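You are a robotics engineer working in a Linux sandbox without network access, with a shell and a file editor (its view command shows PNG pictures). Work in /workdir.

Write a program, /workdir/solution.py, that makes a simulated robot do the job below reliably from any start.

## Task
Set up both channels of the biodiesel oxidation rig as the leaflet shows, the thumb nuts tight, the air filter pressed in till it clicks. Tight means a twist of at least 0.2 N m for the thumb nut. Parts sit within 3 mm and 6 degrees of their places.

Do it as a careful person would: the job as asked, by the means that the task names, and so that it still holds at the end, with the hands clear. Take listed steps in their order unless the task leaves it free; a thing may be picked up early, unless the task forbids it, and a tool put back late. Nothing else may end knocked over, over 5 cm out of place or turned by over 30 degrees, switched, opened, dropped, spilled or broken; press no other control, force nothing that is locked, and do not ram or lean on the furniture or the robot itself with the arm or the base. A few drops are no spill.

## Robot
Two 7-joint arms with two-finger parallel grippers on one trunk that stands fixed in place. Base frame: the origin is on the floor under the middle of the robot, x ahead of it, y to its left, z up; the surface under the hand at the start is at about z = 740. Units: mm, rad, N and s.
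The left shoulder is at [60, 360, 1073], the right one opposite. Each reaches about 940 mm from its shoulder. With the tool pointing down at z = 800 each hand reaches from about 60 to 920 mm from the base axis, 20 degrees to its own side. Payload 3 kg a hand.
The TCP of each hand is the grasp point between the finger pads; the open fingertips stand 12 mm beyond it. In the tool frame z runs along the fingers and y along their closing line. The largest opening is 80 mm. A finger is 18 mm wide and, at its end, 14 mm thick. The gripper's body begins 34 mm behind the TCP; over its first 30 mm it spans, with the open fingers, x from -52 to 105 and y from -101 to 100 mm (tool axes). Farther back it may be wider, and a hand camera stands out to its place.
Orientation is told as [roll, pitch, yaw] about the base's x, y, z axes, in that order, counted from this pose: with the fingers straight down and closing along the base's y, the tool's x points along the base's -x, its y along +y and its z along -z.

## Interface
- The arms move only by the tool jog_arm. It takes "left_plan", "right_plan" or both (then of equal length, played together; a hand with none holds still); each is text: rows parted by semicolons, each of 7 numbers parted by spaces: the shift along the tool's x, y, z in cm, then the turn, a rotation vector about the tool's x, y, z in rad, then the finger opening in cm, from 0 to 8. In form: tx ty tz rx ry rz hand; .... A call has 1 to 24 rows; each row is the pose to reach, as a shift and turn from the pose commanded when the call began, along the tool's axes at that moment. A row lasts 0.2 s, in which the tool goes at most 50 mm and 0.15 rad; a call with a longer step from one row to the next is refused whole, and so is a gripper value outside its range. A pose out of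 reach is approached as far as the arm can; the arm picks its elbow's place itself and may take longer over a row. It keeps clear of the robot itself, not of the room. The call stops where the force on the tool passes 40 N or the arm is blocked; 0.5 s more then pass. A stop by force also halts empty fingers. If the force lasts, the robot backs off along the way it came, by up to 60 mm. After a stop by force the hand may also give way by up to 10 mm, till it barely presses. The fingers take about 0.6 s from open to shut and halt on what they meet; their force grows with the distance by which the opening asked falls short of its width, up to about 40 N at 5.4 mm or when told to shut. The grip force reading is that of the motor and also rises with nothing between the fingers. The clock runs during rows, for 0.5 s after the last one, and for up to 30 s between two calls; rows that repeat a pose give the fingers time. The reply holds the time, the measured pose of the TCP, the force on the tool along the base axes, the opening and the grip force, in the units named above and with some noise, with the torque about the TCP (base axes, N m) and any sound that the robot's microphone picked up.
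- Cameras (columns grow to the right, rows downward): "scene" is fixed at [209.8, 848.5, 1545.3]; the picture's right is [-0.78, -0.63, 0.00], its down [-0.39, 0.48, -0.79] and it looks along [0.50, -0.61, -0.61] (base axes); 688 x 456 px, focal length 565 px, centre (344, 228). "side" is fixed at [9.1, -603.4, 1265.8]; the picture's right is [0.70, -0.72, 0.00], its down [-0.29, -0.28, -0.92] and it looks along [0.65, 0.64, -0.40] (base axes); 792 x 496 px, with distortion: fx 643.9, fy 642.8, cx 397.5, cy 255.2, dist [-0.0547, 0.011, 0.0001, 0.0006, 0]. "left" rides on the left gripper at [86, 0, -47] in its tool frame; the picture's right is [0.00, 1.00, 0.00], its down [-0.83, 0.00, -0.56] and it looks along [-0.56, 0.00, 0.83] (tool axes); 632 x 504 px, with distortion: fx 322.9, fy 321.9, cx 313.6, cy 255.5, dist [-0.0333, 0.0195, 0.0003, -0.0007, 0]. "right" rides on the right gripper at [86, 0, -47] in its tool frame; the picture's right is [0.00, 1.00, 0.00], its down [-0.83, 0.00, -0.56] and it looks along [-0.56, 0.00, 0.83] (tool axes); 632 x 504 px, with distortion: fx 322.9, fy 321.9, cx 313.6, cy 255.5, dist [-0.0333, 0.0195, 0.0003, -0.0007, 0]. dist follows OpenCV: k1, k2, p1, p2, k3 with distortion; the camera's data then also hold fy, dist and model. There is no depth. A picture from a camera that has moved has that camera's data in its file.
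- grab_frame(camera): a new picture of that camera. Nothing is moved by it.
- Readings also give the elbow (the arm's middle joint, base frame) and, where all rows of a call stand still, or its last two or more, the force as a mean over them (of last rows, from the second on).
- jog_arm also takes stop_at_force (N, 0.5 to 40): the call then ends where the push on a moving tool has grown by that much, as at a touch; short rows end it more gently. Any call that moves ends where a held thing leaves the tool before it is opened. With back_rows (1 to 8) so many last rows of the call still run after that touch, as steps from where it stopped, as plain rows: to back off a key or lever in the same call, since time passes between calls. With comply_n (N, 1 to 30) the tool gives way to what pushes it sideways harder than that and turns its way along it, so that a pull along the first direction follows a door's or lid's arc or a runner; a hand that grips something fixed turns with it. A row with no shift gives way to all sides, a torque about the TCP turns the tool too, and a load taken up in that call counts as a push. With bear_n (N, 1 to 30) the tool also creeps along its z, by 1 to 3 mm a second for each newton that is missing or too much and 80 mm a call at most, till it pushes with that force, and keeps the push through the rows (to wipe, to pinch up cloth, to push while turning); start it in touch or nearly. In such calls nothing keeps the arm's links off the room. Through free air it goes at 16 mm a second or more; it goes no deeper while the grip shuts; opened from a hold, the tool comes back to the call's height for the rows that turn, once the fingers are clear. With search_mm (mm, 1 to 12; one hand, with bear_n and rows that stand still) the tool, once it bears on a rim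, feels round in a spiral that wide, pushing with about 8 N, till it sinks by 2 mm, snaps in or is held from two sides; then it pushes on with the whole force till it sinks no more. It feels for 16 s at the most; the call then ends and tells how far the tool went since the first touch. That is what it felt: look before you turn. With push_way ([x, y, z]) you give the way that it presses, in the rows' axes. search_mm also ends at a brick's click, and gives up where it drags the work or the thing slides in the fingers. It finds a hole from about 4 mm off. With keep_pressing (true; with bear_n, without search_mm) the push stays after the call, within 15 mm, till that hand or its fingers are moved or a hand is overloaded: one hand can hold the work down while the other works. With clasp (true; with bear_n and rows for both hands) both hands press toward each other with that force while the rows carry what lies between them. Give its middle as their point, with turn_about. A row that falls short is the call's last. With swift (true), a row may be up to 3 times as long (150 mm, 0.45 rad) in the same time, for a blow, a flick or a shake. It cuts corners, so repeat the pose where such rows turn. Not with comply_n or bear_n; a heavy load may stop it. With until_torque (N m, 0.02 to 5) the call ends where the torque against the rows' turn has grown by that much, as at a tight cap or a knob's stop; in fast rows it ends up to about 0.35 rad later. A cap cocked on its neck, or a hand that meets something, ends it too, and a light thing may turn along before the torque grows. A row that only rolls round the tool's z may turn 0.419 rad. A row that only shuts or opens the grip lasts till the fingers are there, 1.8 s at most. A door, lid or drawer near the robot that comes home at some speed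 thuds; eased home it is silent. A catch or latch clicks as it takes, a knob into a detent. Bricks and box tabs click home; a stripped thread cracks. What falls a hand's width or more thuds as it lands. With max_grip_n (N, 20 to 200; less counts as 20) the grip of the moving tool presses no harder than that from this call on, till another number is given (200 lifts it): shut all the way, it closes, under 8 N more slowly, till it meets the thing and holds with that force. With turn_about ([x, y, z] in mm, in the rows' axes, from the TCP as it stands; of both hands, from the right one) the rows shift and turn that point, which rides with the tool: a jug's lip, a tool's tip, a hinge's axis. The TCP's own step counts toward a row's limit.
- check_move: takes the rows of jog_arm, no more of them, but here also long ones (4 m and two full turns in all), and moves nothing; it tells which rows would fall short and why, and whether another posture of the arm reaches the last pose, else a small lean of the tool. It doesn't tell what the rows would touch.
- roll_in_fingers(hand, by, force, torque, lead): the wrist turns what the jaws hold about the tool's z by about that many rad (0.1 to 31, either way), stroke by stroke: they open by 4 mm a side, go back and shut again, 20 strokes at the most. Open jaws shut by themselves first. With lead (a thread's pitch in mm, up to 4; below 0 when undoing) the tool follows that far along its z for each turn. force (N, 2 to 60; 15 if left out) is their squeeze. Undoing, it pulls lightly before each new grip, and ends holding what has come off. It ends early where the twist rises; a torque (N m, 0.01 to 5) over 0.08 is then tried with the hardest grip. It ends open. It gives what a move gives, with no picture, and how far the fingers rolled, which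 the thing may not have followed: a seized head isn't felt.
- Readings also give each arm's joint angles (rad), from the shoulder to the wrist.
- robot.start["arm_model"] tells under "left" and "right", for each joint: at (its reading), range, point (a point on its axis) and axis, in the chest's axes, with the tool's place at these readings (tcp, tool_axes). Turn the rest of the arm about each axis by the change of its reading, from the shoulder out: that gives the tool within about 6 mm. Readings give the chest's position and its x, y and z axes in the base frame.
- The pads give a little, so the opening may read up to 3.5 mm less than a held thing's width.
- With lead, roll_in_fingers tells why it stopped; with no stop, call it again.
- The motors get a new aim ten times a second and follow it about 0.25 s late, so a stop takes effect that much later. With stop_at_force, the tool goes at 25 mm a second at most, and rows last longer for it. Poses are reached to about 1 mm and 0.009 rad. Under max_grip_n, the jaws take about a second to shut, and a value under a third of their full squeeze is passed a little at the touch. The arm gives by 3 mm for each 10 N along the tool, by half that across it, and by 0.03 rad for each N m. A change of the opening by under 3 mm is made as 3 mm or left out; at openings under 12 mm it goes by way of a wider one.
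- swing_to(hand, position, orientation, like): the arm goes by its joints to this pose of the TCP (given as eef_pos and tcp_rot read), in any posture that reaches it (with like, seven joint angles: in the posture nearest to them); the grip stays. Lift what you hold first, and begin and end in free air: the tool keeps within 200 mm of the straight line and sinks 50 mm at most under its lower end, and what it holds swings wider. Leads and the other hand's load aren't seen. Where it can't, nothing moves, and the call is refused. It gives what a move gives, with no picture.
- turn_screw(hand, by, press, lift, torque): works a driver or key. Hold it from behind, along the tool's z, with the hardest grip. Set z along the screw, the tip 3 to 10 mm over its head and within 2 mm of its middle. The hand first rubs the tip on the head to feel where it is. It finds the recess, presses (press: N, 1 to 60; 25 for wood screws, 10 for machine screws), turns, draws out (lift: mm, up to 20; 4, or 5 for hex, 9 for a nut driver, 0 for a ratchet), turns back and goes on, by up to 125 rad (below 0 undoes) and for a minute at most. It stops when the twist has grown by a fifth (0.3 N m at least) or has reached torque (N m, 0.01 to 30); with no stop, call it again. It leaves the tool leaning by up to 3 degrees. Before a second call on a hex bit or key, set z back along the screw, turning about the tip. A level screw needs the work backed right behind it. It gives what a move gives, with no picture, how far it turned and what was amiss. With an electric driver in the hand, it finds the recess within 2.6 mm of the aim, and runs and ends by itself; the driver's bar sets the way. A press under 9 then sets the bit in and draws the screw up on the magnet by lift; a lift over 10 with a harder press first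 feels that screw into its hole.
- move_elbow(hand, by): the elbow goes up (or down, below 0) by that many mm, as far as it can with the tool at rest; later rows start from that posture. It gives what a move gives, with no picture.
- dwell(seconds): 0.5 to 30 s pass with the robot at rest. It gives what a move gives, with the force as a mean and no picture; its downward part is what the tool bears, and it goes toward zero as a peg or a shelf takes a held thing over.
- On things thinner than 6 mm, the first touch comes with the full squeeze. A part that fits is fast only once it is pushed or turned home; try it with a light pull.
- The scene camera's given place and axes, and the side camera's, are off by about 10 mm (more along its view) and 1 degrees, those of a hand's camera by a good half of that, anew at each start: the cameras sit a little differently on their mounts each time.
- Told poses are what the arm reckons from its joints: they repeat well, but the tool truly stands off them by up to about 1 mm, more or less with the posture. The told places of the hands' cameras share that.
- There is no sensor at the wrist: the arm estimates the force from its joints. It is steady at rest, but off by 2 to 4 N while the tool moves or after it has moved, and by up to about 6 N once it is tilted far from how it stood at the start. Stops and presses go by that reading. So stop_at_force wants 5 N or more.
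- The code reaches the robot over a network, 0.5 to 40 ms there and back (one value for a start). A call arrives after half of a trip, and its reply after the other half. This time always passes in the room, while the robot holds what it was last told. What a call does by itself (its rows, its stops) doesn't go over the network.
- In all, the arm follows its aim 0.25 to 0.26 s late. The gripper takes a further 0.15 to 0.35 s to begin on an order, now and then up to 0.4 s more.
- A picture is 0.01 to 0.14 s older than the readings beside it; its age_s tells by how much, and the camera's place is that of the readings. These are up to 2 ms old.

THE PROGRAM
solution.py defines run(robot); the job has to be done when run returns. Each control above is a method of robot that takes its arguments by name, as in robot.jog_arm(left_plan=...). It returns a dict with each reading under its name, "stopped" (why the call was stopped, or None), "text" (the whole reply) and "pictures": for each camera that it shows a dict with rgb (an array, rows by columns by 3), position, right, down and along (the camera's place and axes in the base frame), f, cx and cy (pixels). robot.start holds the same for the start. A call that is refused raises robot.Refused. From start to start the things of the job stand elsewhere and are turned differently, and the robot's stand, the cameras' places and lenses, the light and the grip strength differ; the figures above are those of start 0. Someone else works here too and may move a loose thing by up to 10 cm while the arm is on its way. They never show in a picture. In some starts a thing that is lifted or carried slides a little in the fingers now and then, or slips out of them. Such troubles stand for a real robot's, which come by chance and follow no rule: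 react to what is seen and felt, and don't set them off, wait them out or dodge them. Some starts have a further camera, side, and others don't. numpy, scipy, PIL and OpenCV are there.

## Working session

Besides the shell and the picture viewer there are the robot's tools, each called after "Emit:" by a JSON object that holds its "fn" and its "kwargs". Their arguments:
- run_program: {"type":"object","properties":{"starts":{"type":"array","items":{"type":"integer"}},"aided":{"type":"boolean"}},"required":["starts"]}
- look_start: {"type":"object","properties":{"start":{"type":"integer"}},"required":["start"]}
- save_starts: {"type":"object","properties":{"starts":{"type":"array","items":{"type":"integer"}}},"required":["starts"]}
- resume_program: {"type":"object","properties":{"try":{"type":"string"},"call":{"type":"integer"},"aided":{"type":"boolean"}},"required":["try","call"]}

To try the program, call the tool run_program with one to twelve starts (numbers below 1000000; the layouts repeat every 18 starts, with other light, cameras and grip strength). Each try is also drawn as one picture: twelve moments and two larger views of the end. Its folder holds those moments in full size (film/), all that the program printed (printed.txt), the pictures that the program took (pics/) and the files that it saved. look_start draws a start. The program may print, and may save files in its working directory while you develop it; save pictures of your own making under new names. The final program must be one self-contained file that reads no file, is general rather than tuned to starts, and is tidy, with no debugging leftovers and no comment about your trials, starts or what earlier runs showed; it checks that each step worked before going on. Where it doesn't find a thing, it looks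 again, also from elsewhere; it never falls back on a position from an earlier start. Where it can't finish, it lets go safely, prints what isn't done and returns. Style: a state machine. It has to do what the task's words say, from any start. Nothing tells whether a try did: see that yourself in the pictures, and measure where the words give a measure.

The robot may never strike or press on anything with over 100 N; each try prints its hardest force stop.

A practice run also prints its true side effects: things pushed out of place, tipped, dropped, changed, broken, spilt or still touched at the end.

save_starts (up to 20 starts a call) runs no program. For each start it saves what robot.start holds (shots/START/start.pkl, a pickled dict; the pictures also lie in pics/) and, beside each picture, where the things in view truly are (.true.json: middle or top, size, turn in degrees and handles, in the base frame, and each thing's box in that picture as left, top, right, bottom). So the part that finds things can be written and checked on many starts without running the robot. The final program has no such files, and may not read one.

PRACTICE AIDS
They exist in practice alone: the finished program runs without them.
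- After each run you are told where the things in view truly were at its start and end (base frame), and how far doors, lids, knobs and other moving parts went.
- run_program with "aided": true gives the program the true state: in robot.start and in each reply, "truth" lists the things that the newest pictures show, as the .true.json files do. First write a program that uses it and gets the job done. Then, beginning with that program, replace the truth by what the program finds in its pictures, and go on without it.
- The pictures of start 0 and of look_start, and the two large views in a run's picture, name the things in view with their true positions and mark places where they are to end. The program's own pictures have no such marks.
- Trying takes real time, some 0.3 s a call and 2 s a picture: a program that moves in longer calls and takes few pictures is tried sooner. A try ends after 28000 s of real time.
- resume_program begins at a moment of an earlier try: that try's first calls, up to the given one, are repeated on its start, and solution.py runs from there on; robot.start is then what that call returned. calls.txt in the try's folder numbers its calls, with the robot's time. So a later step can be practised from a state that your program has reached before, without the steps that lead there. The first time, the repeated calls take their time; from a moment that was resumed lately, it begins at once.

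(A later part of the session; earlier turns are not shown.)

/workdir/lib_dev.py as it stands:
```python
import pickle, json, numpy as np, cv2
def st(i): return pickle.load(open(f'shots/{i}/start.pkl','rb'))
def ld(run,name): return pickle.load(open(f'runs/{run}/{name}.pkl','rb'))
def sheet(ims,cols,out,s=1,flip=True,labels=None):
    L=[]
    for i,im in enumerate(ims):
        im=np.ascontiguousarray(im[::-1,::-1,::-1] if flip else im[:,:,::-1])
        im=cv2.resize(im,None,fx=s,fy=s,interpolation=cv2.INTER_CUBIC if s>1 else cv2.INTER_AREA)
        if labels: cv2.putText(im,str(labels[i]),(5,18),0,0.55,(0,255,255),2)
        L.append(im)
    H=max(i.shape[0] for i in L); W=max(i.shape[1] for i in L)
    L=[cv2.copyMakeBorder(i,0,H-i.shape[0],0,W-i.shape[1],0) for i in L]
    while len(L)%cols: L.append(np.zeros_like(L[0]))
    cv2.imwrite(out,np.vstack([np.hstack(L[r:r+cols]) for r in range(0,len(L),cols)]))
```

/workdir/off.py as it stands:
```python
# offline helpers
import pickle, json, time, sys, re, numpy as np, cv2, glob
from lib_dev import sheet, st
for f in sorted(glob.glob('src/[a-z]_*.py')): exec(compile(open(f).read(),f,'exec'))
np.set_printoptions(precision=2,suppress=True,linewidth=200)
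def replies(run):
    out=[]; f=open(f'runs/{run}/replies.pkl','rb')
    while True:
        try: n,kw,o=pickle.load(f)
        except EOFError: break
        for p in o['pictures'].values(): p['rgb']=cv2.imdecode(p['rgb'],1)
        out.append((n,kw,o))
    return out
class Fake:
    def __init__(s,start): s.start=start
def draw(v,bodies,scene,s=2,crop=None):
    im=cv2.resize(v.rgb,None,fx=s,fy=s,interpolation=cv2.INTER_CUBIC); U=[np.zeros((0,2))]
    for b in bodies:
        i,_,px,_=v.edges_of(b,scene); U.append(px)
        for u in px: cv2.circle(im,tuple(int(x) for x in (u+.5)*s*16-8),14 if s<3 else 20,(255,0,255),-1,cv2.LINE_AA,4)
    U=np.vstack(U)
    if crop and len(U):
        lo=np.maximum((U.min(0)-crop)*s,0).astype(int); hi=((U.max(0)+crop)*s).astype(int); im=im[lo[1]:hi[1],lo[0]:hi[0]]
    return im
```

Emit:
{"fn": "run_program", "kwargs": {"starts": [129,130,131,132,133,134,135,136,137,138,139,140]}}

```text
start 129: the program ran to its end; ended at 1014 s after 381 calls; force stops 0; side effects: none; picture: runs/040_start129/film.png
truly, at the start (base frame, mm): heat sleeve middle [681.0, 238.0, 769.0], turned -102.0 degrees; reaction tube middle [775.0, 407.0, 806.0], turned -90.0 degrees; measuring cup middle [644.0, 427.0, 775.0], turned -82.0 degrees; cup cover middle [585.0, 276.0, 752.0], turned -104.0 degrees; tube head middle [559.0, 165.0, 747.0], turned 98.0 degrees; air lance middle [780.0, 300.0, 817.0], turned 0.0 degrees; electrode middle [757.0, -160.0, 788.0], turned -90.0 degrees; vapour bridge middle [807.0, -190.0, 796.0], turned -90.0 degrees; heat sleeve middle [679.0, -149.0, 769.0], turned -83.0 degrees; reaction tube middle [775.0, 347.0, 806.0], turned -90.0 degrees; measuring cup middle [649.0, -310.0,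 775.0], turned -93.0 degrees; cup cover middle [598.0, -186.0, 752.0], turned 85.0 degrees; tube head middle [606.0, -71.0, 747.0], turned -83.0 degrees; air lance middle [780.0, 258.0, 817.0], turned 0.0 degrees; electrode middle [757.0, -210.0, 788.0], turned -90.0 degrees; vapour bridge middle [807.0, -290.0, 796.0], turned -90.0 degrees
truly, at the end (base frame, mm): heat sleeve middle [725.0, 92.0, 779.0], turned 130.0 degrees; reaction tube middle [725.0, 92.0, 813.0], turned -159.0 degrees; measuring cup middle [726.0, 166.0, 830.0], turned -135.0 degrees; cup cover middle [726.0, 156.0, 870.0], turned -90.0 degrees; tube head middle [725.0, 105.0, 874.0], turned 89.0 degrees; air lance middle [750.0, 85.0, 850.0], turned 0.0 degrees; electrode middle [725.0, 175.0, 857.0], turned -125.0 degrees; vapour bridge middle [725.0, 127.0, 895.0], turned -91.0 degrees; heat sleeve middle [725.0, 8.0, 779.0], turned 27.0 degrees; reaction tube middle [725.0, 8.0, 813.0], turned -74.0 degrees; measuring cup middle [724.0, -67.0, 830.0], turned -48.0 degrees; cup cover middle [725.0, -56.0, 870.0], turned 89.0 degrees; tube head middle [725.0, -5.0, 874.0], turned -90.0 degrees; air lance middle [751.0, 15.0, 850.0], turned 0.0 degrees; electrode middle [724.0, -77.0, 857.0], turned -22.0 degrees; vapour bridge middle [725.0, -27.0, 895.0], turned 90.0 degrees

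start 130: the program ran to its end; ended at 980 s after 369 calls; force stops 0; side effects: none; picture: runs/040_start130/film.png
truly, at the start (base frame, mm): heat sleeve middle [691.0, 228.0, 769.0], turned -117.0 degrees; reaction tube middle [775.0, 407.0, 806.0], turned -90.0 degrees; measuring cup middle [629.0, 396.0, 775.0], turned -110.0 degrees; cup cover middle [607.0, 284.0, 752.0], turned -98.0 degrees; tube head middle [564.0, 177.0, 747.0], turned 90.0 degrees; air lance middle [780.0, 300.0, 817.0], turned 0.0 degrees; electrode middle [757.0, -160.0, 788.0], turned -90.0 degrees; vapour bridge middle [807.0, -190.0, 796.0], turned -90.0 degrees; heat sleeve middle [694.0, -170.0, 769.0], turned -64.0 degrees; reaction tube middle [775.0, 347.0, 806.0], turned -90.0 degrees; measuring cup middle [634.0, -326.0, 775.0], turned -76.0 degrees; cup cover middle [590.0, -180.0, 752.0], turned 102.0 degrees; tube head middle [573.0, -52.0, 747.0], turned -58.0 degrees; air lance middle [780.0, 258.0, 817.0], turned 0.0 degrees; electrode middle [757.0, -210.0, 788.0], turned -90.0 degrees; vapour bridge middle [807.0, -290.0, 796.0], turned -90.0 degrees
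truly, at the end (base frame, mm): heat sleeve middle [725.0, 92.0, 779.0], turned -88.0 degrees; reaction tube middle [725.0, 92.0, 813.0], turned -160.0 degrees; measuring cup middle [726.0, 167.0, 830.0], turned -166.0 degrees; cup cover middle [726.0, 156.0, 870.0], turned -90.0 degrees; tube head middle [725.0, 105.0, 874.0], turned 88.0 degrees; air lance middle [750.0, 85.0, 850.0], turned 0.0 degrees; electrode middle [726.0, 176.0, 857.0], turned -72.0 degrees; vapour bridge middle [725.0, 127.0, 895.0], turned -91.0 degrees; heat sleeve middle [725.0, 8.0, 779.0], turned -18.0 degrees; reaction tube middle [724.0, 8.0, 813.0], turned -75.0 degrees; measuring cup middle [725.0, -66.0, 830.0], turned -26.0 degrees; cup cover middle [725.0, -56.0, 870.0], turned 89.0 degrees; tube head middle [725.0, -5.0, 874.0], turned -88.0 degrees; air lance middle [750.0, 15.0, 850.0], turned 0.0 degrees; electrode middle [725.0, -75.0, 857.0], turned -22.0 degrees; vapour bridge middle [725.0, -27.0, 895.0], turned 90.0 degrees

start 131: the program ran to its end; ended at 1107 s after 430 calls; force stops 0; side effects: none; picture: runs/040_start131/film.png
truly, at the start (base frame, mm): heat sleeve middle [696.0, 230.0, 769.0], turned -96.0 degrees; reaction tube middle [775.0, 407.0, 806.0], turned -90.0 degrees; measuring cup middle [664.0, 321.0, 775.0], turned -70.0 degrees; cup cover middle [584.0, 336.0, 752.0], turned -93.0 degrees; tube head middle [570.0, 199.0, 747.0], turned 110.0 degrees; air lance middle [780.0, 300.0, 817.0], turned 0.0 degrees; electrode middle [757.0, -160.0, 788.0], turned -90.0 degrees; vapour bridge middle [807.0, -190.0, 796.0], turned -90.0 degrees; heat sleeve middle [702.0, -168.0, 769.0], turned -95.0 degrees; reaction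 tube middle [775.0, 347.0, 806.0], turned -90.0 degrees; measuring cup middle [655.0, -292.0, 775.0], turned -79.0 degrees; cup cover middle [618.0, -184.0, 752.0], turned 97.0 degrees; tube head middle [563.0, -56.0, 747.0], turned -109.0 degrees; air lance middle [780.0, 258.0, 817.0], turned 0.0 degrees; electrode middle [757.0, -210.0, 788.0], turned -90.0 degrees; vapour bridge middle [807.0, -290.0, 796.0], turned -90.0 degrees
truly, at the end (base frame, mm): heat sleeve middle [725.0, 92.0, 779.0], turned -62.0 degrees; reaction tube middle [725.0, 92.0, 813.0], turned -158.0 degrees; measuring cup middle [726.0, 167.0, 830.0], turned -121.0 degrees; cup cover middle [726.0, 156.0, 870.0], turned -91.0 degrees; tube head middle [726.0, 104.0, 874.0], turned 90.0 degrees; air lance middle [750.0, 85.0, 850.0], turned 0.0 degrees; electrode middle [726.0, 176.0, 857.0], turned -66.0 degrees; vapour bridge middle [726.0, 127.0, 895.0], turned -90.0 degrees; heat sleeve middle [726.0, 8.0, 779.0], turned -51.0 degrees; reaction tube middle [726.0, 7.0, 813.0], turned -74.0 degrees; measuring cup middle [725.0, -67.0, 830.0], turned -31.0 degrees; cup cover middle [725.0, -56.0, 870.0], turned 90.0 degrees; tube head middle [726.0, -5.0, 874.0], turned -91.0 degrees; air lance middle [751.0, 15.0, 850.0], turned 0.0 degrees; electrode middle [725.0, -76.0, 857.0], turned -22.0 degrees; vapour bridge middle [725.0, -27.0, 895.0], turned 89.0 degrees

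start 132: the program ran to its end; ended at 1042 s after 379 calls; force stops 1, the hardest at 40 N; side effects: none; picture: runs/040_start132/film.png
truly, at the start (base frame, mm): heat sleeve middle [693.0, 241.0, 769.0], turned -76.0 degrees; reaction tube middle [775.0, 407.0, 806.0], turned -90.0 degrees; measuring cup middle [616.0, 426.0, 775.0], turned -99.0 degrees; cup cover middle [613.0, 332.0, 752.0], turned -94.0 degrees; tube head middle [618.0, 229.0, 747.0], turned 76.0 degrees; air lance middle [780.0, 300.0, 817.0], turned 0.0 degrees; electrode middle [757.0, -160.0, 788.0], turned -90.0 degrees; vapour bridge middle [807.0, -190.0, 796.0], turned -90.0 degrees; heat sleeve middle [659.0, -181.0, 769.0], turned -84.0 degrees; reaction tube middle [775.0, 347.0, 806.0], turned -90.0 degrees; measuring cup middle [683.0, -292.0, 775.0], turned -123.0 degrees; cup cover middle [586.0, -248.0, 752.0], turned 88.0 degrees; tube head middle [559.0, -56.0, 747.0], turned -77.0 degrees; air lance middle [780.0, 258.0, 817.0], turned 0.0 degrees; electrode middle [757.0, -210.0, 788.0], turned -90.0 degrees; vapour bridge middle [807.0, -290.0, 796.0], turned -90.0 degrees
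truly, at the end (base frame, mm): heat sleeve middle [725.0, 92.0, 779.0], turned 154.0 degrees; reaction tube middle [725.0, 91.0, 813.0], turned -157.0 degrees; measuring cup middle [725.0, 166.0, 830.0], turned -159.0 degrees; cup cover middle [726.0, 156.0, 870.0], turned -90.0 degrees; tube head middle [725.0, 104.0, 874.0], turned 90.0 degrees; air lance middle [750.0, 85.0, 850.0], turned 1.0 degrees; electrode middle [726.0, 175.0, 857.0], turned -73.0 degrees; vapour bridge middle [725.0, 126.0, 895.0], turned -90.0 degrees; heat sleeve middle [725.0, 8.0, 779.0], turned -39.0 degrees; reaction tube middle [724.0, 7.0, 813.0], turned -76.0 degrees; measuring cup middle [725.0, -67.0, 830.0], turned -78.0 degrees; cup cover middle [725.0, -56.0, 870.0], turned 90.0 degrees; tube head middle [725.0, -5.0, 874.0], turned -89.0 degrees; air lance middle [750.0, 15.0, 850.0], turned 1.0 degrees; electrode middle [725.0, -75.0, 857.0], turned -22.0 degrees; vapour bridge middle [725.0, -27.0, 895.0], turned 91.0 degrees

start 133: the program ran to its end; ended at 1039 s after 373 calls; force stops 0; side effects: none; picture: runs/040_start133/film.png
truly, at the start (base frame, mm): heat sleeve middle [662.0, 306.0, 769.0], turned -103.0 degrees; reaction tube middle [775.0, 407.0, 806.0], turned -90.0 degrees; measuring cup middle [570.0, 401.0, 775.0], turned -85.0 degrees; cup cover middle [578.0, 304.0, 752.0], turned -99.0 degrees; tube head middle [561.0, 166.0, 747.0], turned 109.0 degrees; air lance middle [780.0, 300.0, 817.0], turned 0.0 degrees; electrode middle [757.0, -160.0, 788.0], turned -90.0 degrees; vapour bridge middle [807.0, -190.0, 796.0], turned -90.0 degrees; heat sleeve middle [691.0, -188.0, 769.0], turned -116.0 degrees; reaction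 tube middle [775.0, 347.0, 806.0], turned -90.0 degrees; measuring cup middle [640.0, -299.0, 775.0], turned -114.0 degrees; cup cover middle [600.0, -186.0, 752.0], turned 106.0 degrees; tube head middle [564.0, -77.0, 747.0], turned -89.0 degrees; air lance middle [780.0, 258.0, 817.0], turned 0.0 degrees; electrode middle [757.0, -210.0, 788.0], turned -90.0 degrees; vapour bridge middle [807.0, -290.0, 796.0], turned -90.0 degrees
truly, at the end (base frame, mm): heat sleeve middle [725.0, 91.0, 779.0], turned -160.0 degrees; reaction tube middle [725.0, 91.0, 813.0], turned -159.0 degrees; measuring cup middle [725.0, 167.0, 830.0], turned -142.0 degrees; cup cover middle [725.0, 156.0, 870.0], turned -88.0 degrees; tube head middle [725.0, 104.0, 874.0], turned 90.0 degrees; air lance middle [750.0, 85.0, 850.0], turned 0.0 degrees; electrode middle [724.0, 176.0, 857.0], turned -125.0 degrees; vapour bridge middle [724.0, 127.0, 895.0], turned -90.0 degrees; heat sleeve middle [726.0, 8.0, 779.0], turned -156.0 degrees; reaction tube middle [726.0, 8.0, 813.0], turned -75.0 degrees; measuring cup middle [724.0, -67.0, 830.0], turned -68.0 degrees; cup cover middle [724.0, -56.0, 870.0], turned 89.0 degrees; tube head middle [726.0, -4.0, 874.0], turned -90.0 degrees; air lance middle [751.0, 15.0, 850.0], turned 0.0 degrees; electrode middle [723.0, -77.0, 857.0], turned -22.0 degrees; vapour bridge middle [725.0, -27.0, 895.0], turned 88.0 degrees

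start 134: the program ran to its end; ended at 1003 s after 381 calls; force stops 0; side effects: none; picture: runs/040_start134/film.png
truly, at the start (base frame, mm): heat sleeve middle [662.0, 283.0, 769.0], turned -84.0 degrees; reaction tube middle [775.0, 407.0, 806.0], turned -90.0 degrees; measuring cup middle [573.0, 399.0, 775.0], turned -94.0 degrees; cup cover middle [573.0, 296.0, 752.0], turned -97.0 degrees; tube head middle [591.0, 185.0, 747.0], turned 107.0 degrees; air lance middle [780.0, 300.0, 817.0], turned 0.0 degrees; electrode middle [757.0, -160.0, 788.0], turned -90.0 degrees; vapour bridge middle [807.0, -190.0, 796.0], turned -90.0 degrees; heat sleeve middle [667.0, -194.0, 769.0], turned -105.0 degrees; reaction tube middle [775.0, 347.0, 806.0], turned -90.0 degrees; measuring cup middle [663.0, -295.0, 775.0], turned -63.0 degrees; cup cover middle [584.0, -197.0, 752.0], turned 106.0 degrees; tube head middle [554.0, -49.0, 747.0], turned -91.0 degrees; air lance middle [780.0, 258.0, 817.0], turned 0.0 degrees; electrode middle [757.0, -210.0, 788.0], turned -90.0 degrees; vapour bridge middle [807.0, -290.0, 796.0], turned -90.0 degrees
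truly, at the end (base frame, mm): heat sleeve middle [725.0, 92.0, 779.0], turned -141.0 degrees; reaction tube middle [726.0, 92.0, 813.0], turned -163.0 degrees; measuring cup middle [724.0, 167.0, 830.0], turned -148.0 degrees; cup cover middle [725.0, 156.0, 870.0], turned -89.0 degrees; tube head middle [726.0, 104.0, 874.0], turned 91.0 degrees; air lance middle [751.0, 85.0, 850.0], turned 0.0 degrees; electrode middle [724.0, 176.0, 857.0], turned -73.0 degrees; vapour bridge middle [725.0, 126.0, 895.0], turned -89.0 degrees; heat sleeve middle [725.0, 8.0, 779.0], turned -57.0 degrees; reaction tube middle [725.0, 8.0, 813.0], turned -77.0 degrees; measuring cup middle [725.0, -67.0, 830.0], turned -18.0 degrees; cup cover middle [725.0, -56.0, 870.0], turned 90.0 degrees; tube head middle [725.0, -4.0, 874.0], turned -90.0 degrees; air lance middle [750.0, 15.0, 850.0], turned 0.0 degrees; electrode middle [725.0, -76.0, 857.0], turned -23.0 degrees; vapour bridge middle [725.0, -27.0, 895.0], turned 91.0 degrees

start 135: the program ran to its end; ended at 997 s after 369 calls; force stops 0; side effects: none; picture: runs/040_start135/film.png
truly, at the start (base frame, mm): heat sleeve middle [665.0, 265.0, 769.0], turned -107.0 degrees; reaction tube middle [775.0, 407.0, 806.0], turned -90.0 degrees; measuring cup middle [639.0, 414.0, 775.0], turned -73.0 degrees; cup cover middle [574.0, 309.0, 752.0], turned -84.0 degrees; tube head middle [589.0, 204.0, 747.0], turned 88.0 degrees; air lance middle [780.0, 300.0, 817.0], turned 0.0 degrees; electrode middle [757.0, -160.0, 788.0], turned -90.0 degrees; vapour bridge middle [807.0, -190.0, 796.0], turned -90.0 degrees; heat sleeve middle [681.0, -177.0, 769.0], turned -94.0 degrees; reaction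 tube middle [775.0, 347.0, 806.0], turned -90.0 degrees; measuring cup middle [675.0, -298.0, 775.0], turned -93.0 degrees; cup cover middle [589.0, -236.0, 752.0], turned 127.0 degrees; tube head middle [571.0, -122.0, 747.0], turned -109.0 degrees; air lance middle [780.0, 258.0, 817.0], turned 0.0 degrees; electrode middle [757.0, -210.0, 788.0], turned -90.0 degrees; vapour bridge middle [807.0, -290.0, 796.0], turned -90.0 degrees
truly, at the end (base frame, mm): heat sleeve middle [725.0, 92.0, 779.0], turned -159.0 degrees; reaction tube middle [724.0, 93.0, 813.0], turned -157.0 degrees; measuring cup middle [726.0, 167.0, 830.0], turned -131.0 degrees; cup cover middle [726.0, 156.0, 870.0], turned -90.0 degrees; tube head middle [725.0, 105.0, 874.0], turned 89.0 degrees; air lance middle [750.0, 85.0, 850.0], turned 0.0 degrees; electrode middle [726.0, 176.0, 857.0], turned -125.0 degrees; vapour bridge middle [725.0, 127.0, 895.0], turned -92.0 degrees; heat sleeve middle [725.0, 8.0, 779.0], turned -50.0 degrees; reaction tube middle [725.0, 8.0, 813.0], turned -75.0 degrees; measuring cup middle [725.0, -67.0, 830.0], turned -48.0 degrees; cup cover middle [725.0, -56.0, 870.0], turned 90.0 degrees; tube head middle [725.0, -4.0, 874.0], turned -90.0 degrees; air lance middle [750.0, 15.0, 850.0], turned 0.0 degrees; electrode middle [726.0, -76.0, 857.0], turned -22.0 degrees; vapour bridge middle [725.0, -27.0, 895.0], turned 91.0 degrees

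start 136: the program ran to its end; ended at 1371 s after 506 calls; force stops 0; side effects: none; picture: runs/040_start136/film.png
truly, at the start (base frame, mm): heat sleeve middle [685.0, 245.0, 769.0], turned -84.0 degrees; reaction tube middle [775.0, 407.0, 806.0], turned -90.0 degrees; measuring cup middle [610.0, 408.0, 775.0], turned -110.0 degrees; cup cover middle [565.0, 309.0, 752.0], turned -102.0 degrees; tube head middle [576.0, 204.0, 747.0], turned 80.0 degrees; air lance middle [780.0, 300.0, 817.0], turned 0.0 degrees; electrode middle [757.0, -160.0, 788.0], turned -90.0 degrees; vapour bridge middle [807.0, -190.0, 796.0], turned -90.0 degrees; heat sleeve middle [698.0, -160.0, 769.0], turned -107.0 degrees; reaction tube middle [775.0, 347.0, 806.0], turned -90.0 degrees; measuring cup middle [675.0, -308.0, 775.0], turned -116.0 degrees; cup cover middle [588.0, -196.0, 752.0], turned 89.0 degrees; tube head middle [593.0, -63.0, 747.0], turned -92.0 degrees; air lance middle [780.0, 258.0, 817.0], turned 0.0 degrees; electrode middle [757.0, -210.0, 788.0], turned -90.0 degrees; vapour bridge middle [807.0, -290.0, 796.0], turned -90.0 degrees
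truly, at the end (base frame, mm): heat sleeve middle [725.0, 92.0, 779.0], turned -32.0 degrees; reaction tube middle [725.0, 92.0, 813.0], turned -156.0 degrees; measuring cup middle [726.0, 167.0, 830.0], turned -176.0 degrees; cup cover middle [726.0, 156.0, 870.0], turned -90.0 degrees; tube head middle [725.0, 104.0, 874.0], turned 90.0 degrees; air lance middle [751.0, 85.0, 850.0], turned 0.0 degrees; electrode middle [726.0, 176.0, 857.0], turned -73.0 degrees; vapour bridge middle [725.0, 126.0, 895.0], turned -90.0 degrees; heat sleeve middle [726.0, 8.0, 779.0], turned -61.0 degrees; reaction tube middle [726.0, 9.0, 813.0], turned -77.0 degrees; measuring cup middle [725.0, -67.0, 830.0], turned -71.0 degrees; cup cover middle [725.0, -57.0, 870.0], turned 90.0 degrees; tube head middle [725.0, -4.0, 874.0], turned -92.0 degrees; air lance middle [750.0, 15.0, 850.0], turned 0.0 degrees; electrode middle [726.0, -76.0, 857.0], turned -22.0 degrees; vapour bridge middle [725.0, -27.0, 895.0], turned 89.0 degrees

start 137: the program ran to its end; ended at 917 s after 352 calls; force stops 0; side effects: none; picture: runs/040_start137/film.png
truly, at the start (base frame, mm): heat sleeve middle [674.0, 297.0, 769.0], turned -72.0 degrees; reaction tube middle [775.0, 407.0, 806.0], turned -90.0 degrees; measuring cup middle [591.0, 402.0, 775.0], turned -66.0 degrees; cup cover middle [587.0, 307.0, 752.0], turned -101.0 degrees; tube head middle [556.0, 149.0, 747.0], turned 91.0 degrees; air lance middle [780.0, 300.0, 817.0], turned 0.0 degrees; electrode middle [757.0, -160.0, 788.0], turned -90.0 degrees; vapour bridge middle [807.0, -190.0, 796.0], turned -90.0 degrees; heat sleeve middle [678.0, -156.0, 769.0], turned -106.0 degrees; reaction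 tube middle [775.0, 347.0, 806.0], turned -90.0 degrees; measuring cup middle [607.0, -321.0, 775.0], turned -74.0 degrees; cup cover middle [601.0, -186.0, 752.0], turned 81.0 degrees; tube head middle [562.0, -84.0, 747.0], turned -67.0 degrees; air lance middle [780.0, 258.0, 817.0], turned 0.0 degrees; electrode middle [757.0, -210.0, 788.0], turned -90.0 degrees; vapour bridge middle [807.0, -290.0, 796.0], turned -90.0 degrees
truly, at the end (base frame, mm): heat sleeve middle [724.0, 92.0, 779.0], turned -124.0 degrees; reaction tube middle [724.0, 92.0, 813.0], turned -156.0 degrees; measuring cup middle [725.0, 167.0, 830.0], turned -123.0 degrees; cup cover middle [724.0, 156.0, 870.0], turned -90.0 degrees; tube head middle [725.0, 104.0, 874.0], turned 89.0 degrees; air lance middle [750.0, 85.0, 850.0], turned 0.0 degrees; electrode middle [725.0, 176.0, 857.0], turned -73.0 degrees; vapour bridge middle [724.0, 127.0, 895.0], turned -89.0 degrees; heat sleeve middle [725.0, 8.0, 779.0], turned -61.0 degrees; reaction tube middle [725.0, 7.0, 813.0], turned -75.0 degrees; measuring cup middle [725.0, -67.0, 830.0], turned -28.0 degrees; cup cover middle [725.0, -56.0, 870.0], turned 90.0 degrees; tube head middle [725.0, -5.0, 874.0], turned -91.0 degrees; air lance middle [750.0, 15.0, 850.0], turned 0.0 degrees; electrode middle [725.0, -76.0, 857.0], turned -22.0 degrees; vapour bridge middle [725.0, -27.0, 895.0], turned 91.0 degrees

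start 138: the program ran to its end; ended at 985 s after 378 calls; force stops 0; side effects: none; picture: runs/040_start138/film.png
truly, at the start (base frame, mm): heat sleeve middle [673.0, 236.0, 769.0], turned -55.0 degrees; reaction tube middle [775.0, 407.0, 806.0], turned -90.0 degrees; measuring cup middle [694.0, 429.0, 775.0], turned -86.0 degrees; cup cover middle [647.0, 340.0, 752.0], turned -94.0 degrees; tube head middle [569.0, 184.0, 747.0], turned 83.0 degrees; air lance middle [780.0, 300.0, 817.0], turned 0.0 degrees; electrode middle [757.0, -160.0, 788.0], turned -90.0 degrees; vapour bridge middle [807.0, -190.0, 796.0], turned -90.0 degrees; heat sleeve middle [664.0, -209.0, 769.0], turned -100.0 degrees; reaction tube middle [775.0, 347.0, 806.0], turned -90.0 degrees; measuring cup middle [652.0, -292.0, 775.0], turned -91.0 degrees; cup cover middle [574.0, -178.0, 752.0], turned 101.0 degrees; tube head middle [562.0, -84.0, 747.0], turned -99.0 degrees; air lance middle [780.0, 258.0, 817.0], turned 0.0 degrees; electrode middle [757.0, -210.0, 788.0], turned -90.0 degrees; vapour bridge middle [807.0, -290.0, 796.0], turned -90.0 degrees
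truly, at the end (base frame, mm): heat sleeve middle [725.0, 92.0, 779.0], turned 175.0 degrees; reaction tube middle [725.0, 92.0, 813.0], turned -158.0 degrees; measuring cup middle [725.0, 167.0, 830.0], turned -147.0 degrees; cup cover middle [725.0, 156.0, 870.0], turned -90.0 degrees; tube head middle [725.0, 105.0, 874.0], turned 90.0 degrees; air lance middle [750.0, 85.0, 850.0], turned -1.0 degrees; electrode middle [725.0, 176.0, 857.0], turned -125.0 degrees; vapour bridge middle [725.0, 127.0, 895.0], turned -90.0 degrees; heat sleeve middle [725.0, 8.0, 779.0], turned -53.0 degrees; reaction tube middle [725.0, 8.0, 813.0], turned -75.0 degrees; measuring cup middle [725.0, -67.0, 830.0], turned -49.0 degrees; cup cover middle [726.0, -56.0, 870.0], turned 90.0 degrees; tube head middle [725.0, -4.0, 874.0], turned -90.0 degrees; air lance middle [750.0, 15.0, 850.0], turned -1.0 degrees; electrode middle [726.0, -76.0, 857.0], turned -22.0 degrees; vapour bridge middle [726.0, -27.0, 895.0], turned 90.0 degrees

start 139: the program ran to its end; ended at 964 s after 355 calls; force stops 0; side effects: none; picture: runs/040_start139/film.png
truly, at the start (base frame, mm): heat sleeve middle [665.0, 243.0, 769.0], turned -82.0 degrees; reaction tube middle [775.0, 407.0, 806.0], turned -90.0 degrees; measuring cup middle [671.0, 421.0, 775.0], turned -60.0 degrees; cup cover middle [581.0, 280.0, 752.0], turned -102.0 degrees; tube head middle [587.0, 181.0, 747.0], turned 119.0 degrees; air lance middle [780.0, 300.0, 817.0], turned 0.0 degrees; electrode middle [757.0, -160.0, 788.0], turned -90.0 degrees; vapour bridge middle [807.0, -190.0, 796.0], turned -90.0 degrees; heat sleeve middle [685.0, -133.0, 769.0], turned -97.0 degrees;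 reaction tube middle [775.0, 347.0, 806.0], turned -90.0 degrees; measuring cup middle [603.0, -292.0, 775.0], turned -99.0 degrees; cup cover middle [599.0, -190.0, 752.0], turned 113.0 degrees; tube head middle [557.0, -94.0, 747.0], turned -74.0 degrees; air lance middle [780.0, 258.0, 817.0], turned 0.0 degrees; electrode middle [757.0, -210.0, 788.0], turned -90.0 degrees; vapour bridge middle [807.0, -290.0, 796.0], turned -90.0 degrees
truly, at the end (base frame, mm): heat sleeve middle [725.0, 92.0, 779.0], turned -119.0 degrees; reaction tube middle [725.0, 92.0, 813.0], turned -158.0 degrees; measuring cup middle [726.0, 167.0, 830.0], turned -121.0 degrees; cup cover middle [726.0, 156.0, 870.0], turned -90.0 degrees; tube head middle [725.0, 104.0, 874.0], turned 89.0 degrees; air lance middle [750.0, 85.0, 850.0], turned 0.0 degrees; electrode middle [726.0, 177.0, 857.0], turned -72.0 degrees; vapour bridge middle [726.0, 127.0, 895.0], turned -91.0 degrees; heat sleeve middle [725.0, 8.0, 779.0], turned -130.0 degrees; reaction tube middle [726.0, 8.0, 813.0], turned -75.0 degrees; measuring cup middle [725.0, -67.0, 830.0], turned -56.0 degrees; cup cover middle [725.0, -56.0, 870.0], turned 89.0 degrees; tube head middle [726.0, -5.0, 874.0], turned -91.0 degrees; air lance middle [751.0, 15.0, 850.0], turned 0.0 degrees; electrode middle [725.0, -76.0, 857.0], turned -22.0 degrees; vapour bridge middle [726.0, -27.0, 895.0], turned 89.0 degrees

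start 140: the program ran to its end; ended at 1078 s after 410 calls; force stops 0; side effects: none; picture: runs/040_start140/film.png
truly, at the start (base frame, mm): heat sleeve middle [665.0, 304.0, 769.0], turned -104.0 degrees; reaction tube middle [775.0, 407.0, 806.0], turned -90.0 degrees; measuring cup middle [608.0, 404.0, 775.0], turned -111.0 degrees; cup cover middle [575.0, 276.0, 752.0], turned -96.0 degrees; tube head middle [560.0, 152.0, 747.0], turned 100.0 degrees; air lance middle [780.0, 300.0, 817.0], turned 0.0 degrees; electrode middle [757.0, -160.0, 788.0], turned -90.0 degrees; vapour bridge middle [807.0, -190.0, 796.0], turned -90.0 degrees; heat sleeve middle [697.0, -168.0, 769.0], turned -64.0 degrees; reaction tube middle [775.0, 347.0, 806.0], turned -90.0 degrees; measuring cup middle [685.0, -303.0, 775.0], turned -88.0 degrees; cup cover middle [591.0, -212.0, 752.0], turned 105.0 degrees; tube head middle [639.0, -56.0, 747.0], turned -61.0 degrees; air lance middle [780.0, 258.0, 817.0], turned 0.0 degrees; electrode middle [757.0, -210.0, 788.0], turned -90.0 degrees; vapour bridge middle [807.0, -290.0, 796.0], turned -90.0 degrees
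truly, at the end (base frame, mm): heat sleeve middle [725.0, 92.0, 779.0], turned -160.0 degrees; reaction tube middle [725.0, 92.0, 813.0], turned -157.0 degrees; measuring cup middle [725.0, 166.0, 830.0], turned -169.0 degrees; cup cover middle [725.0, 155.0, 870.0], turned -90.0 degrees; tube head middle [725.0, 105.0, 874.0], turned 89.0 degrees; air lance middle [750.0, 85.0, 850.0], turned -1.0 degrees; electrode middle [726.0, 175.0, 857.0], turned -72.0 degrees; vapour bridge middle [725.0, 126.0, 895.0], turned -91.0 degrees; heat sleeve middle [725.0, 7.0, 779.0], turned -24.0 degrees; reaction tube middle [724.0, 7.0, 813.0], turned -75.0 degrees; measuring cup middle [725.0, -67.0, 830.0], turned -41.0 degrees; cup cover middle [724.0, -56.0, 870.0], turned 89.0 degrees; tube head middle [725.0, -5.0, 874.0], turned -89.0 degrees; air lance middle [750.0, 15.0, 850.0], turned 1.0 degrees; electrode middle [724.0, -76.0, 857.0], turned -21.0 degrees; vapour bridge middle [725.0, -27.0, 895.0], turned 89.0 degrees
```

```bash
cd /workdir && for s in $(seq 129 140); do echo "== $s"; cat runs/040_start$s/printed.txt; done; ls runs/040_start129 runs/040_start129/film; head -30 runs/040_start129/calls.txt
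```

```text
== 129
== 130
== 131
== 132
== 133
== 134
== 135
== 136
== 137
== 138
== 139
== 140
runs/040_start129:
calls.txt
film
film.png
pics
printed.txt
solution.py

runs/040_start129/film:
00_0s.png
01_25s.png
02_70s.png
03_99s.png
04_126s.png
05_177s.png
06_222s.png
07_313s.png
08_408s.png
09_599s.png
10_948s.png
11_1014s.png
1 3.4 s jog_arm
2 5.7 s jog_arm
3 5.8 s grab_frame
4 8.8 s jog_arm
5 8.8 s grab_frame
6 11.9 s jog_arm
7 11.9 s grab_frame
8 15.6 s jog_arm
9 15.6 s grab_frame
10 17.6 s jog_arm
11 17.6 s grab_frame
12 19.0 s jog_arm
13 19.0 s grab_frame
14 21.4 s jog_arm
15 24.8 s jog_arm
16 24.8 s grab_frame
17 27.9 s jog_arm
18 27.9 s grab_frame
19 31.0 s jog_arm
20 31.0 s grab_frame
21 34.9 s jog_arm
22 34.9 s grab_frame
23 36.8 s jog_arm
24 36.9 s grab_frame
25 38.2 s jog_arm
26 38.2 s grab_frame
27 45.8 s jog_arm
28 45.8 s grab_frame
29 47.0 s jog_arm
30 48.2 s jog_arm
```

View /workdir/runs/040_start136/film.png

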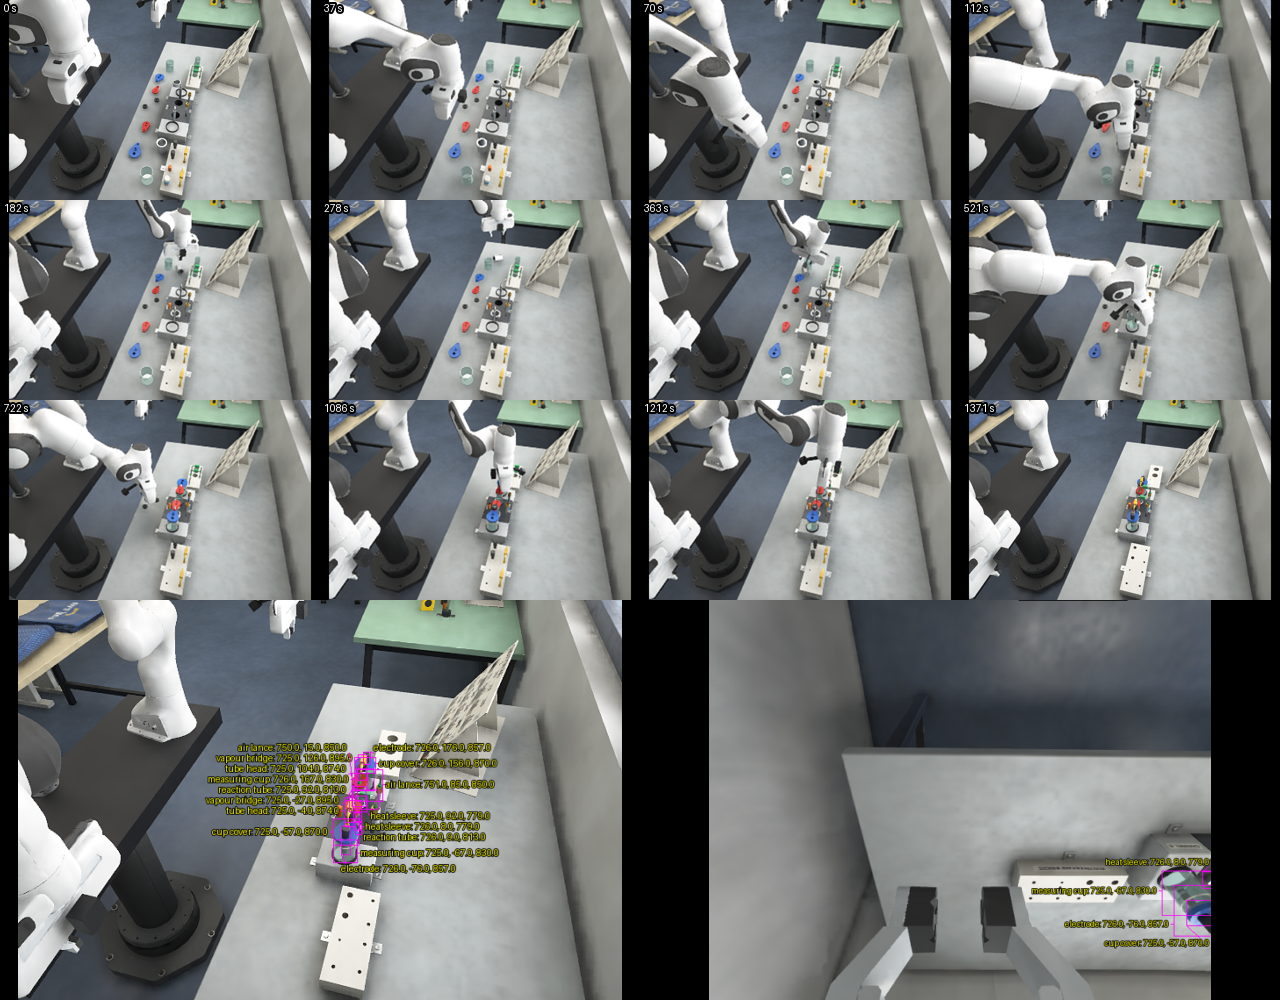

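```bash
cd /workdir && cat sp.py; cat fk.py | head -40; for s in $(seq 129 140); do echo "== $s $(awk '{print $4}' runs/040_start$s/calls.txt | sort | uniq -c | tr '\n' ' ') pics $(ls runs/040_start$s/pics/*.png | wc -l)"; done; grep -v -E "^[0-9]+ [0-9.]+ s [a-z_]+$" runs/040_start1[34]*/calls.txt runs/040_start129/calls.txt | head -40; ls runs/040_start136/pics | head -20
```

```text
# sp.py out cols scale crop run.start n1,n2.. : pictures from pics/
import sys,glob,cv2
from lib_dev import sheet
out,cols,s,crop,r=sys.argv[1],int(sys.argv[2]),float(sys.argv[3]),sys.argv[4],sys.argv[5].replace('.','_start')
ims=[];L=[]
for n in sys.argv[6].split(','):
    f=glob.glob(f'runs/{r}/pics/{int(n):03d}_*.png')[0]
    im=cv2.imread(f)[:,:,::-1]
    if crop!='-':
        x0,y0,x1,y1=map(int,crop.split(',')); im=im[y0:y1,x0:x1]
    ims.append(im); L.append(f.split('/')[-1][:-4])
sheet(ims,cols,out,s,flip=False,labels=L)
# offline job from the pics/ of a run without recordings
from off import *
import off
VERB=True
def note(*w):
    if VERB and w[0]!='STATE': print(*["%.2f"%x if isinstance(x,float) else x for x in w])
off.note=note
def pic(run,n,cam=None):
    f=[f for f in glob.glob(f'runs/{run}/pics/{n:03d}_*.png') if f.endswith((cam or 'left')+'.png') or (cam is None and f.endswith('right.png'))][0]
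    p=json.load(open(f[:-4]+'.json')); p['rgb']=cv2.imread(f)[:,:,::-1].copy(); return f.split('_')[-1][:-4],p
class FR:
    Refused=KeyError
    def __init__(s,run):
        s.run=run; s0=st(0); s.seq=sorted(int(f.split('/')[-1][:3]) for f in glob.glob(f'runs/{run}/pics/*t.png'))[2:]
        s.start=dict(s0,pictures={c:pic(run,0,c)[1] for c in('left','right')}); s.job=None
        for c in('left','right'): s.start.update(s.rd(c,camera_pose(s.start['pictures'][c])@inv(MOUNT),80))
    def rd(s,c,T,gap):
        return {c+'_eef_pos':list(T[:3,3]),c+'_tcp_rot':list(Rotation.from_matrix((T@DOWN)[:3,:3]).as_euler('xyz')),c+'_finger_gap':gap,c+'_force':[0,0,0],c+'_grasp_force':0,c+'_elbow':[0,0,2000],'stopped':None,'text':''}
    def jog_arm(s,**kw):
        c='left' if 'left_plan' in kw else 'right'; arm=s.job.arms[1 if c=='left' else -1]
        v=np.array(kw[c+'_plan'].split(';')[-1].split(),float)
        return s.rd(c,arm.aim@twist(np.r_[v[:3]*10,v[3:6]]),v[6]*10)
    def grab_frame(s,camera):
        c,p=pic(s.run,s.seq.pop(0)); assert c==camera
        arm=s.job.arms[1 if c=='left' else -1]; arm.reply.update(s.rd(c,camera_pose(p)@inv(MOUNT),arm.gap))
        return dict(pictures={c:p})
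def job_of(run):
    r=FR(run); job=r.job=Job(r); job.find_rig(); job.calibrate(); return job
def view_of(job,n,gap):
    c,p=pic(job.robot.run,n); arm=job.arms[1 if c=='left' else -1]; arm.gap=gap; job.robot.seq=[n]; return job.look(arm)
def seat_all(job,k):
    b=job.bench
    for step in STEPS[:k]:
        p=max(b.free(step[0]),key=lambda p:p.T[1,3]*step[1]); p.T=b.seat(*step); p.step=step
    job.todo=STEPS[k:]
    p=max(b.free(STEPS[k][0]),key=lambda p:p.T[1,3]*STEPS[k][1]); b.parts.remove(p)
== 129     109 grab_frame     266 jog_arm       6 roll_in_fingers  pics 113
== 130     105 grab_frame     258 jog_arm       6 roll_in_fingers  pics 109
== 131     126 grab_frame     298 jog_arm       6 roll_in_fingers  pics 130
== 132     109 grab_frame     264 jog_arm       6 roll_in_fingers  pics 113
== 133     106 grab_frame     260 jog_arm       7 roll_in_fingers  pics 110
== 134     109 grab_frame     266 jog_arm       6 roll_in_fingers  pics 113
== 135     103 grab_frame     259 jog_arm       7 roll_in_fingers  pics 107
== 136     148 grab_frame     351 jog_arm       7 roll_in_fingers  pics 152
== 137     100 grab_frame     246 jog_arm       6 roll_in_fingers  pics 104
== 138     105 grab_frame     267 jog_arm       6 roll_in_fingers  pics 109
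== 139     101 grab_frame     248 jog_arm       6 roll_in_fingers  pics 105
== 140     121 grab_frame     283 jog_arm       6 roll_in_fingers  pics 125
000_left.json
000_left.png
000_right.json
000_right.png
000_scene.json
000_scene.png
000_side.json
000_side.png
004_left.json
004_left.png
006_left.json
006_left.png
009_left.json
009_left.png
011_left.json
011_left.png
014_left.json
014_left.png
016_left.json
016_left.png
```

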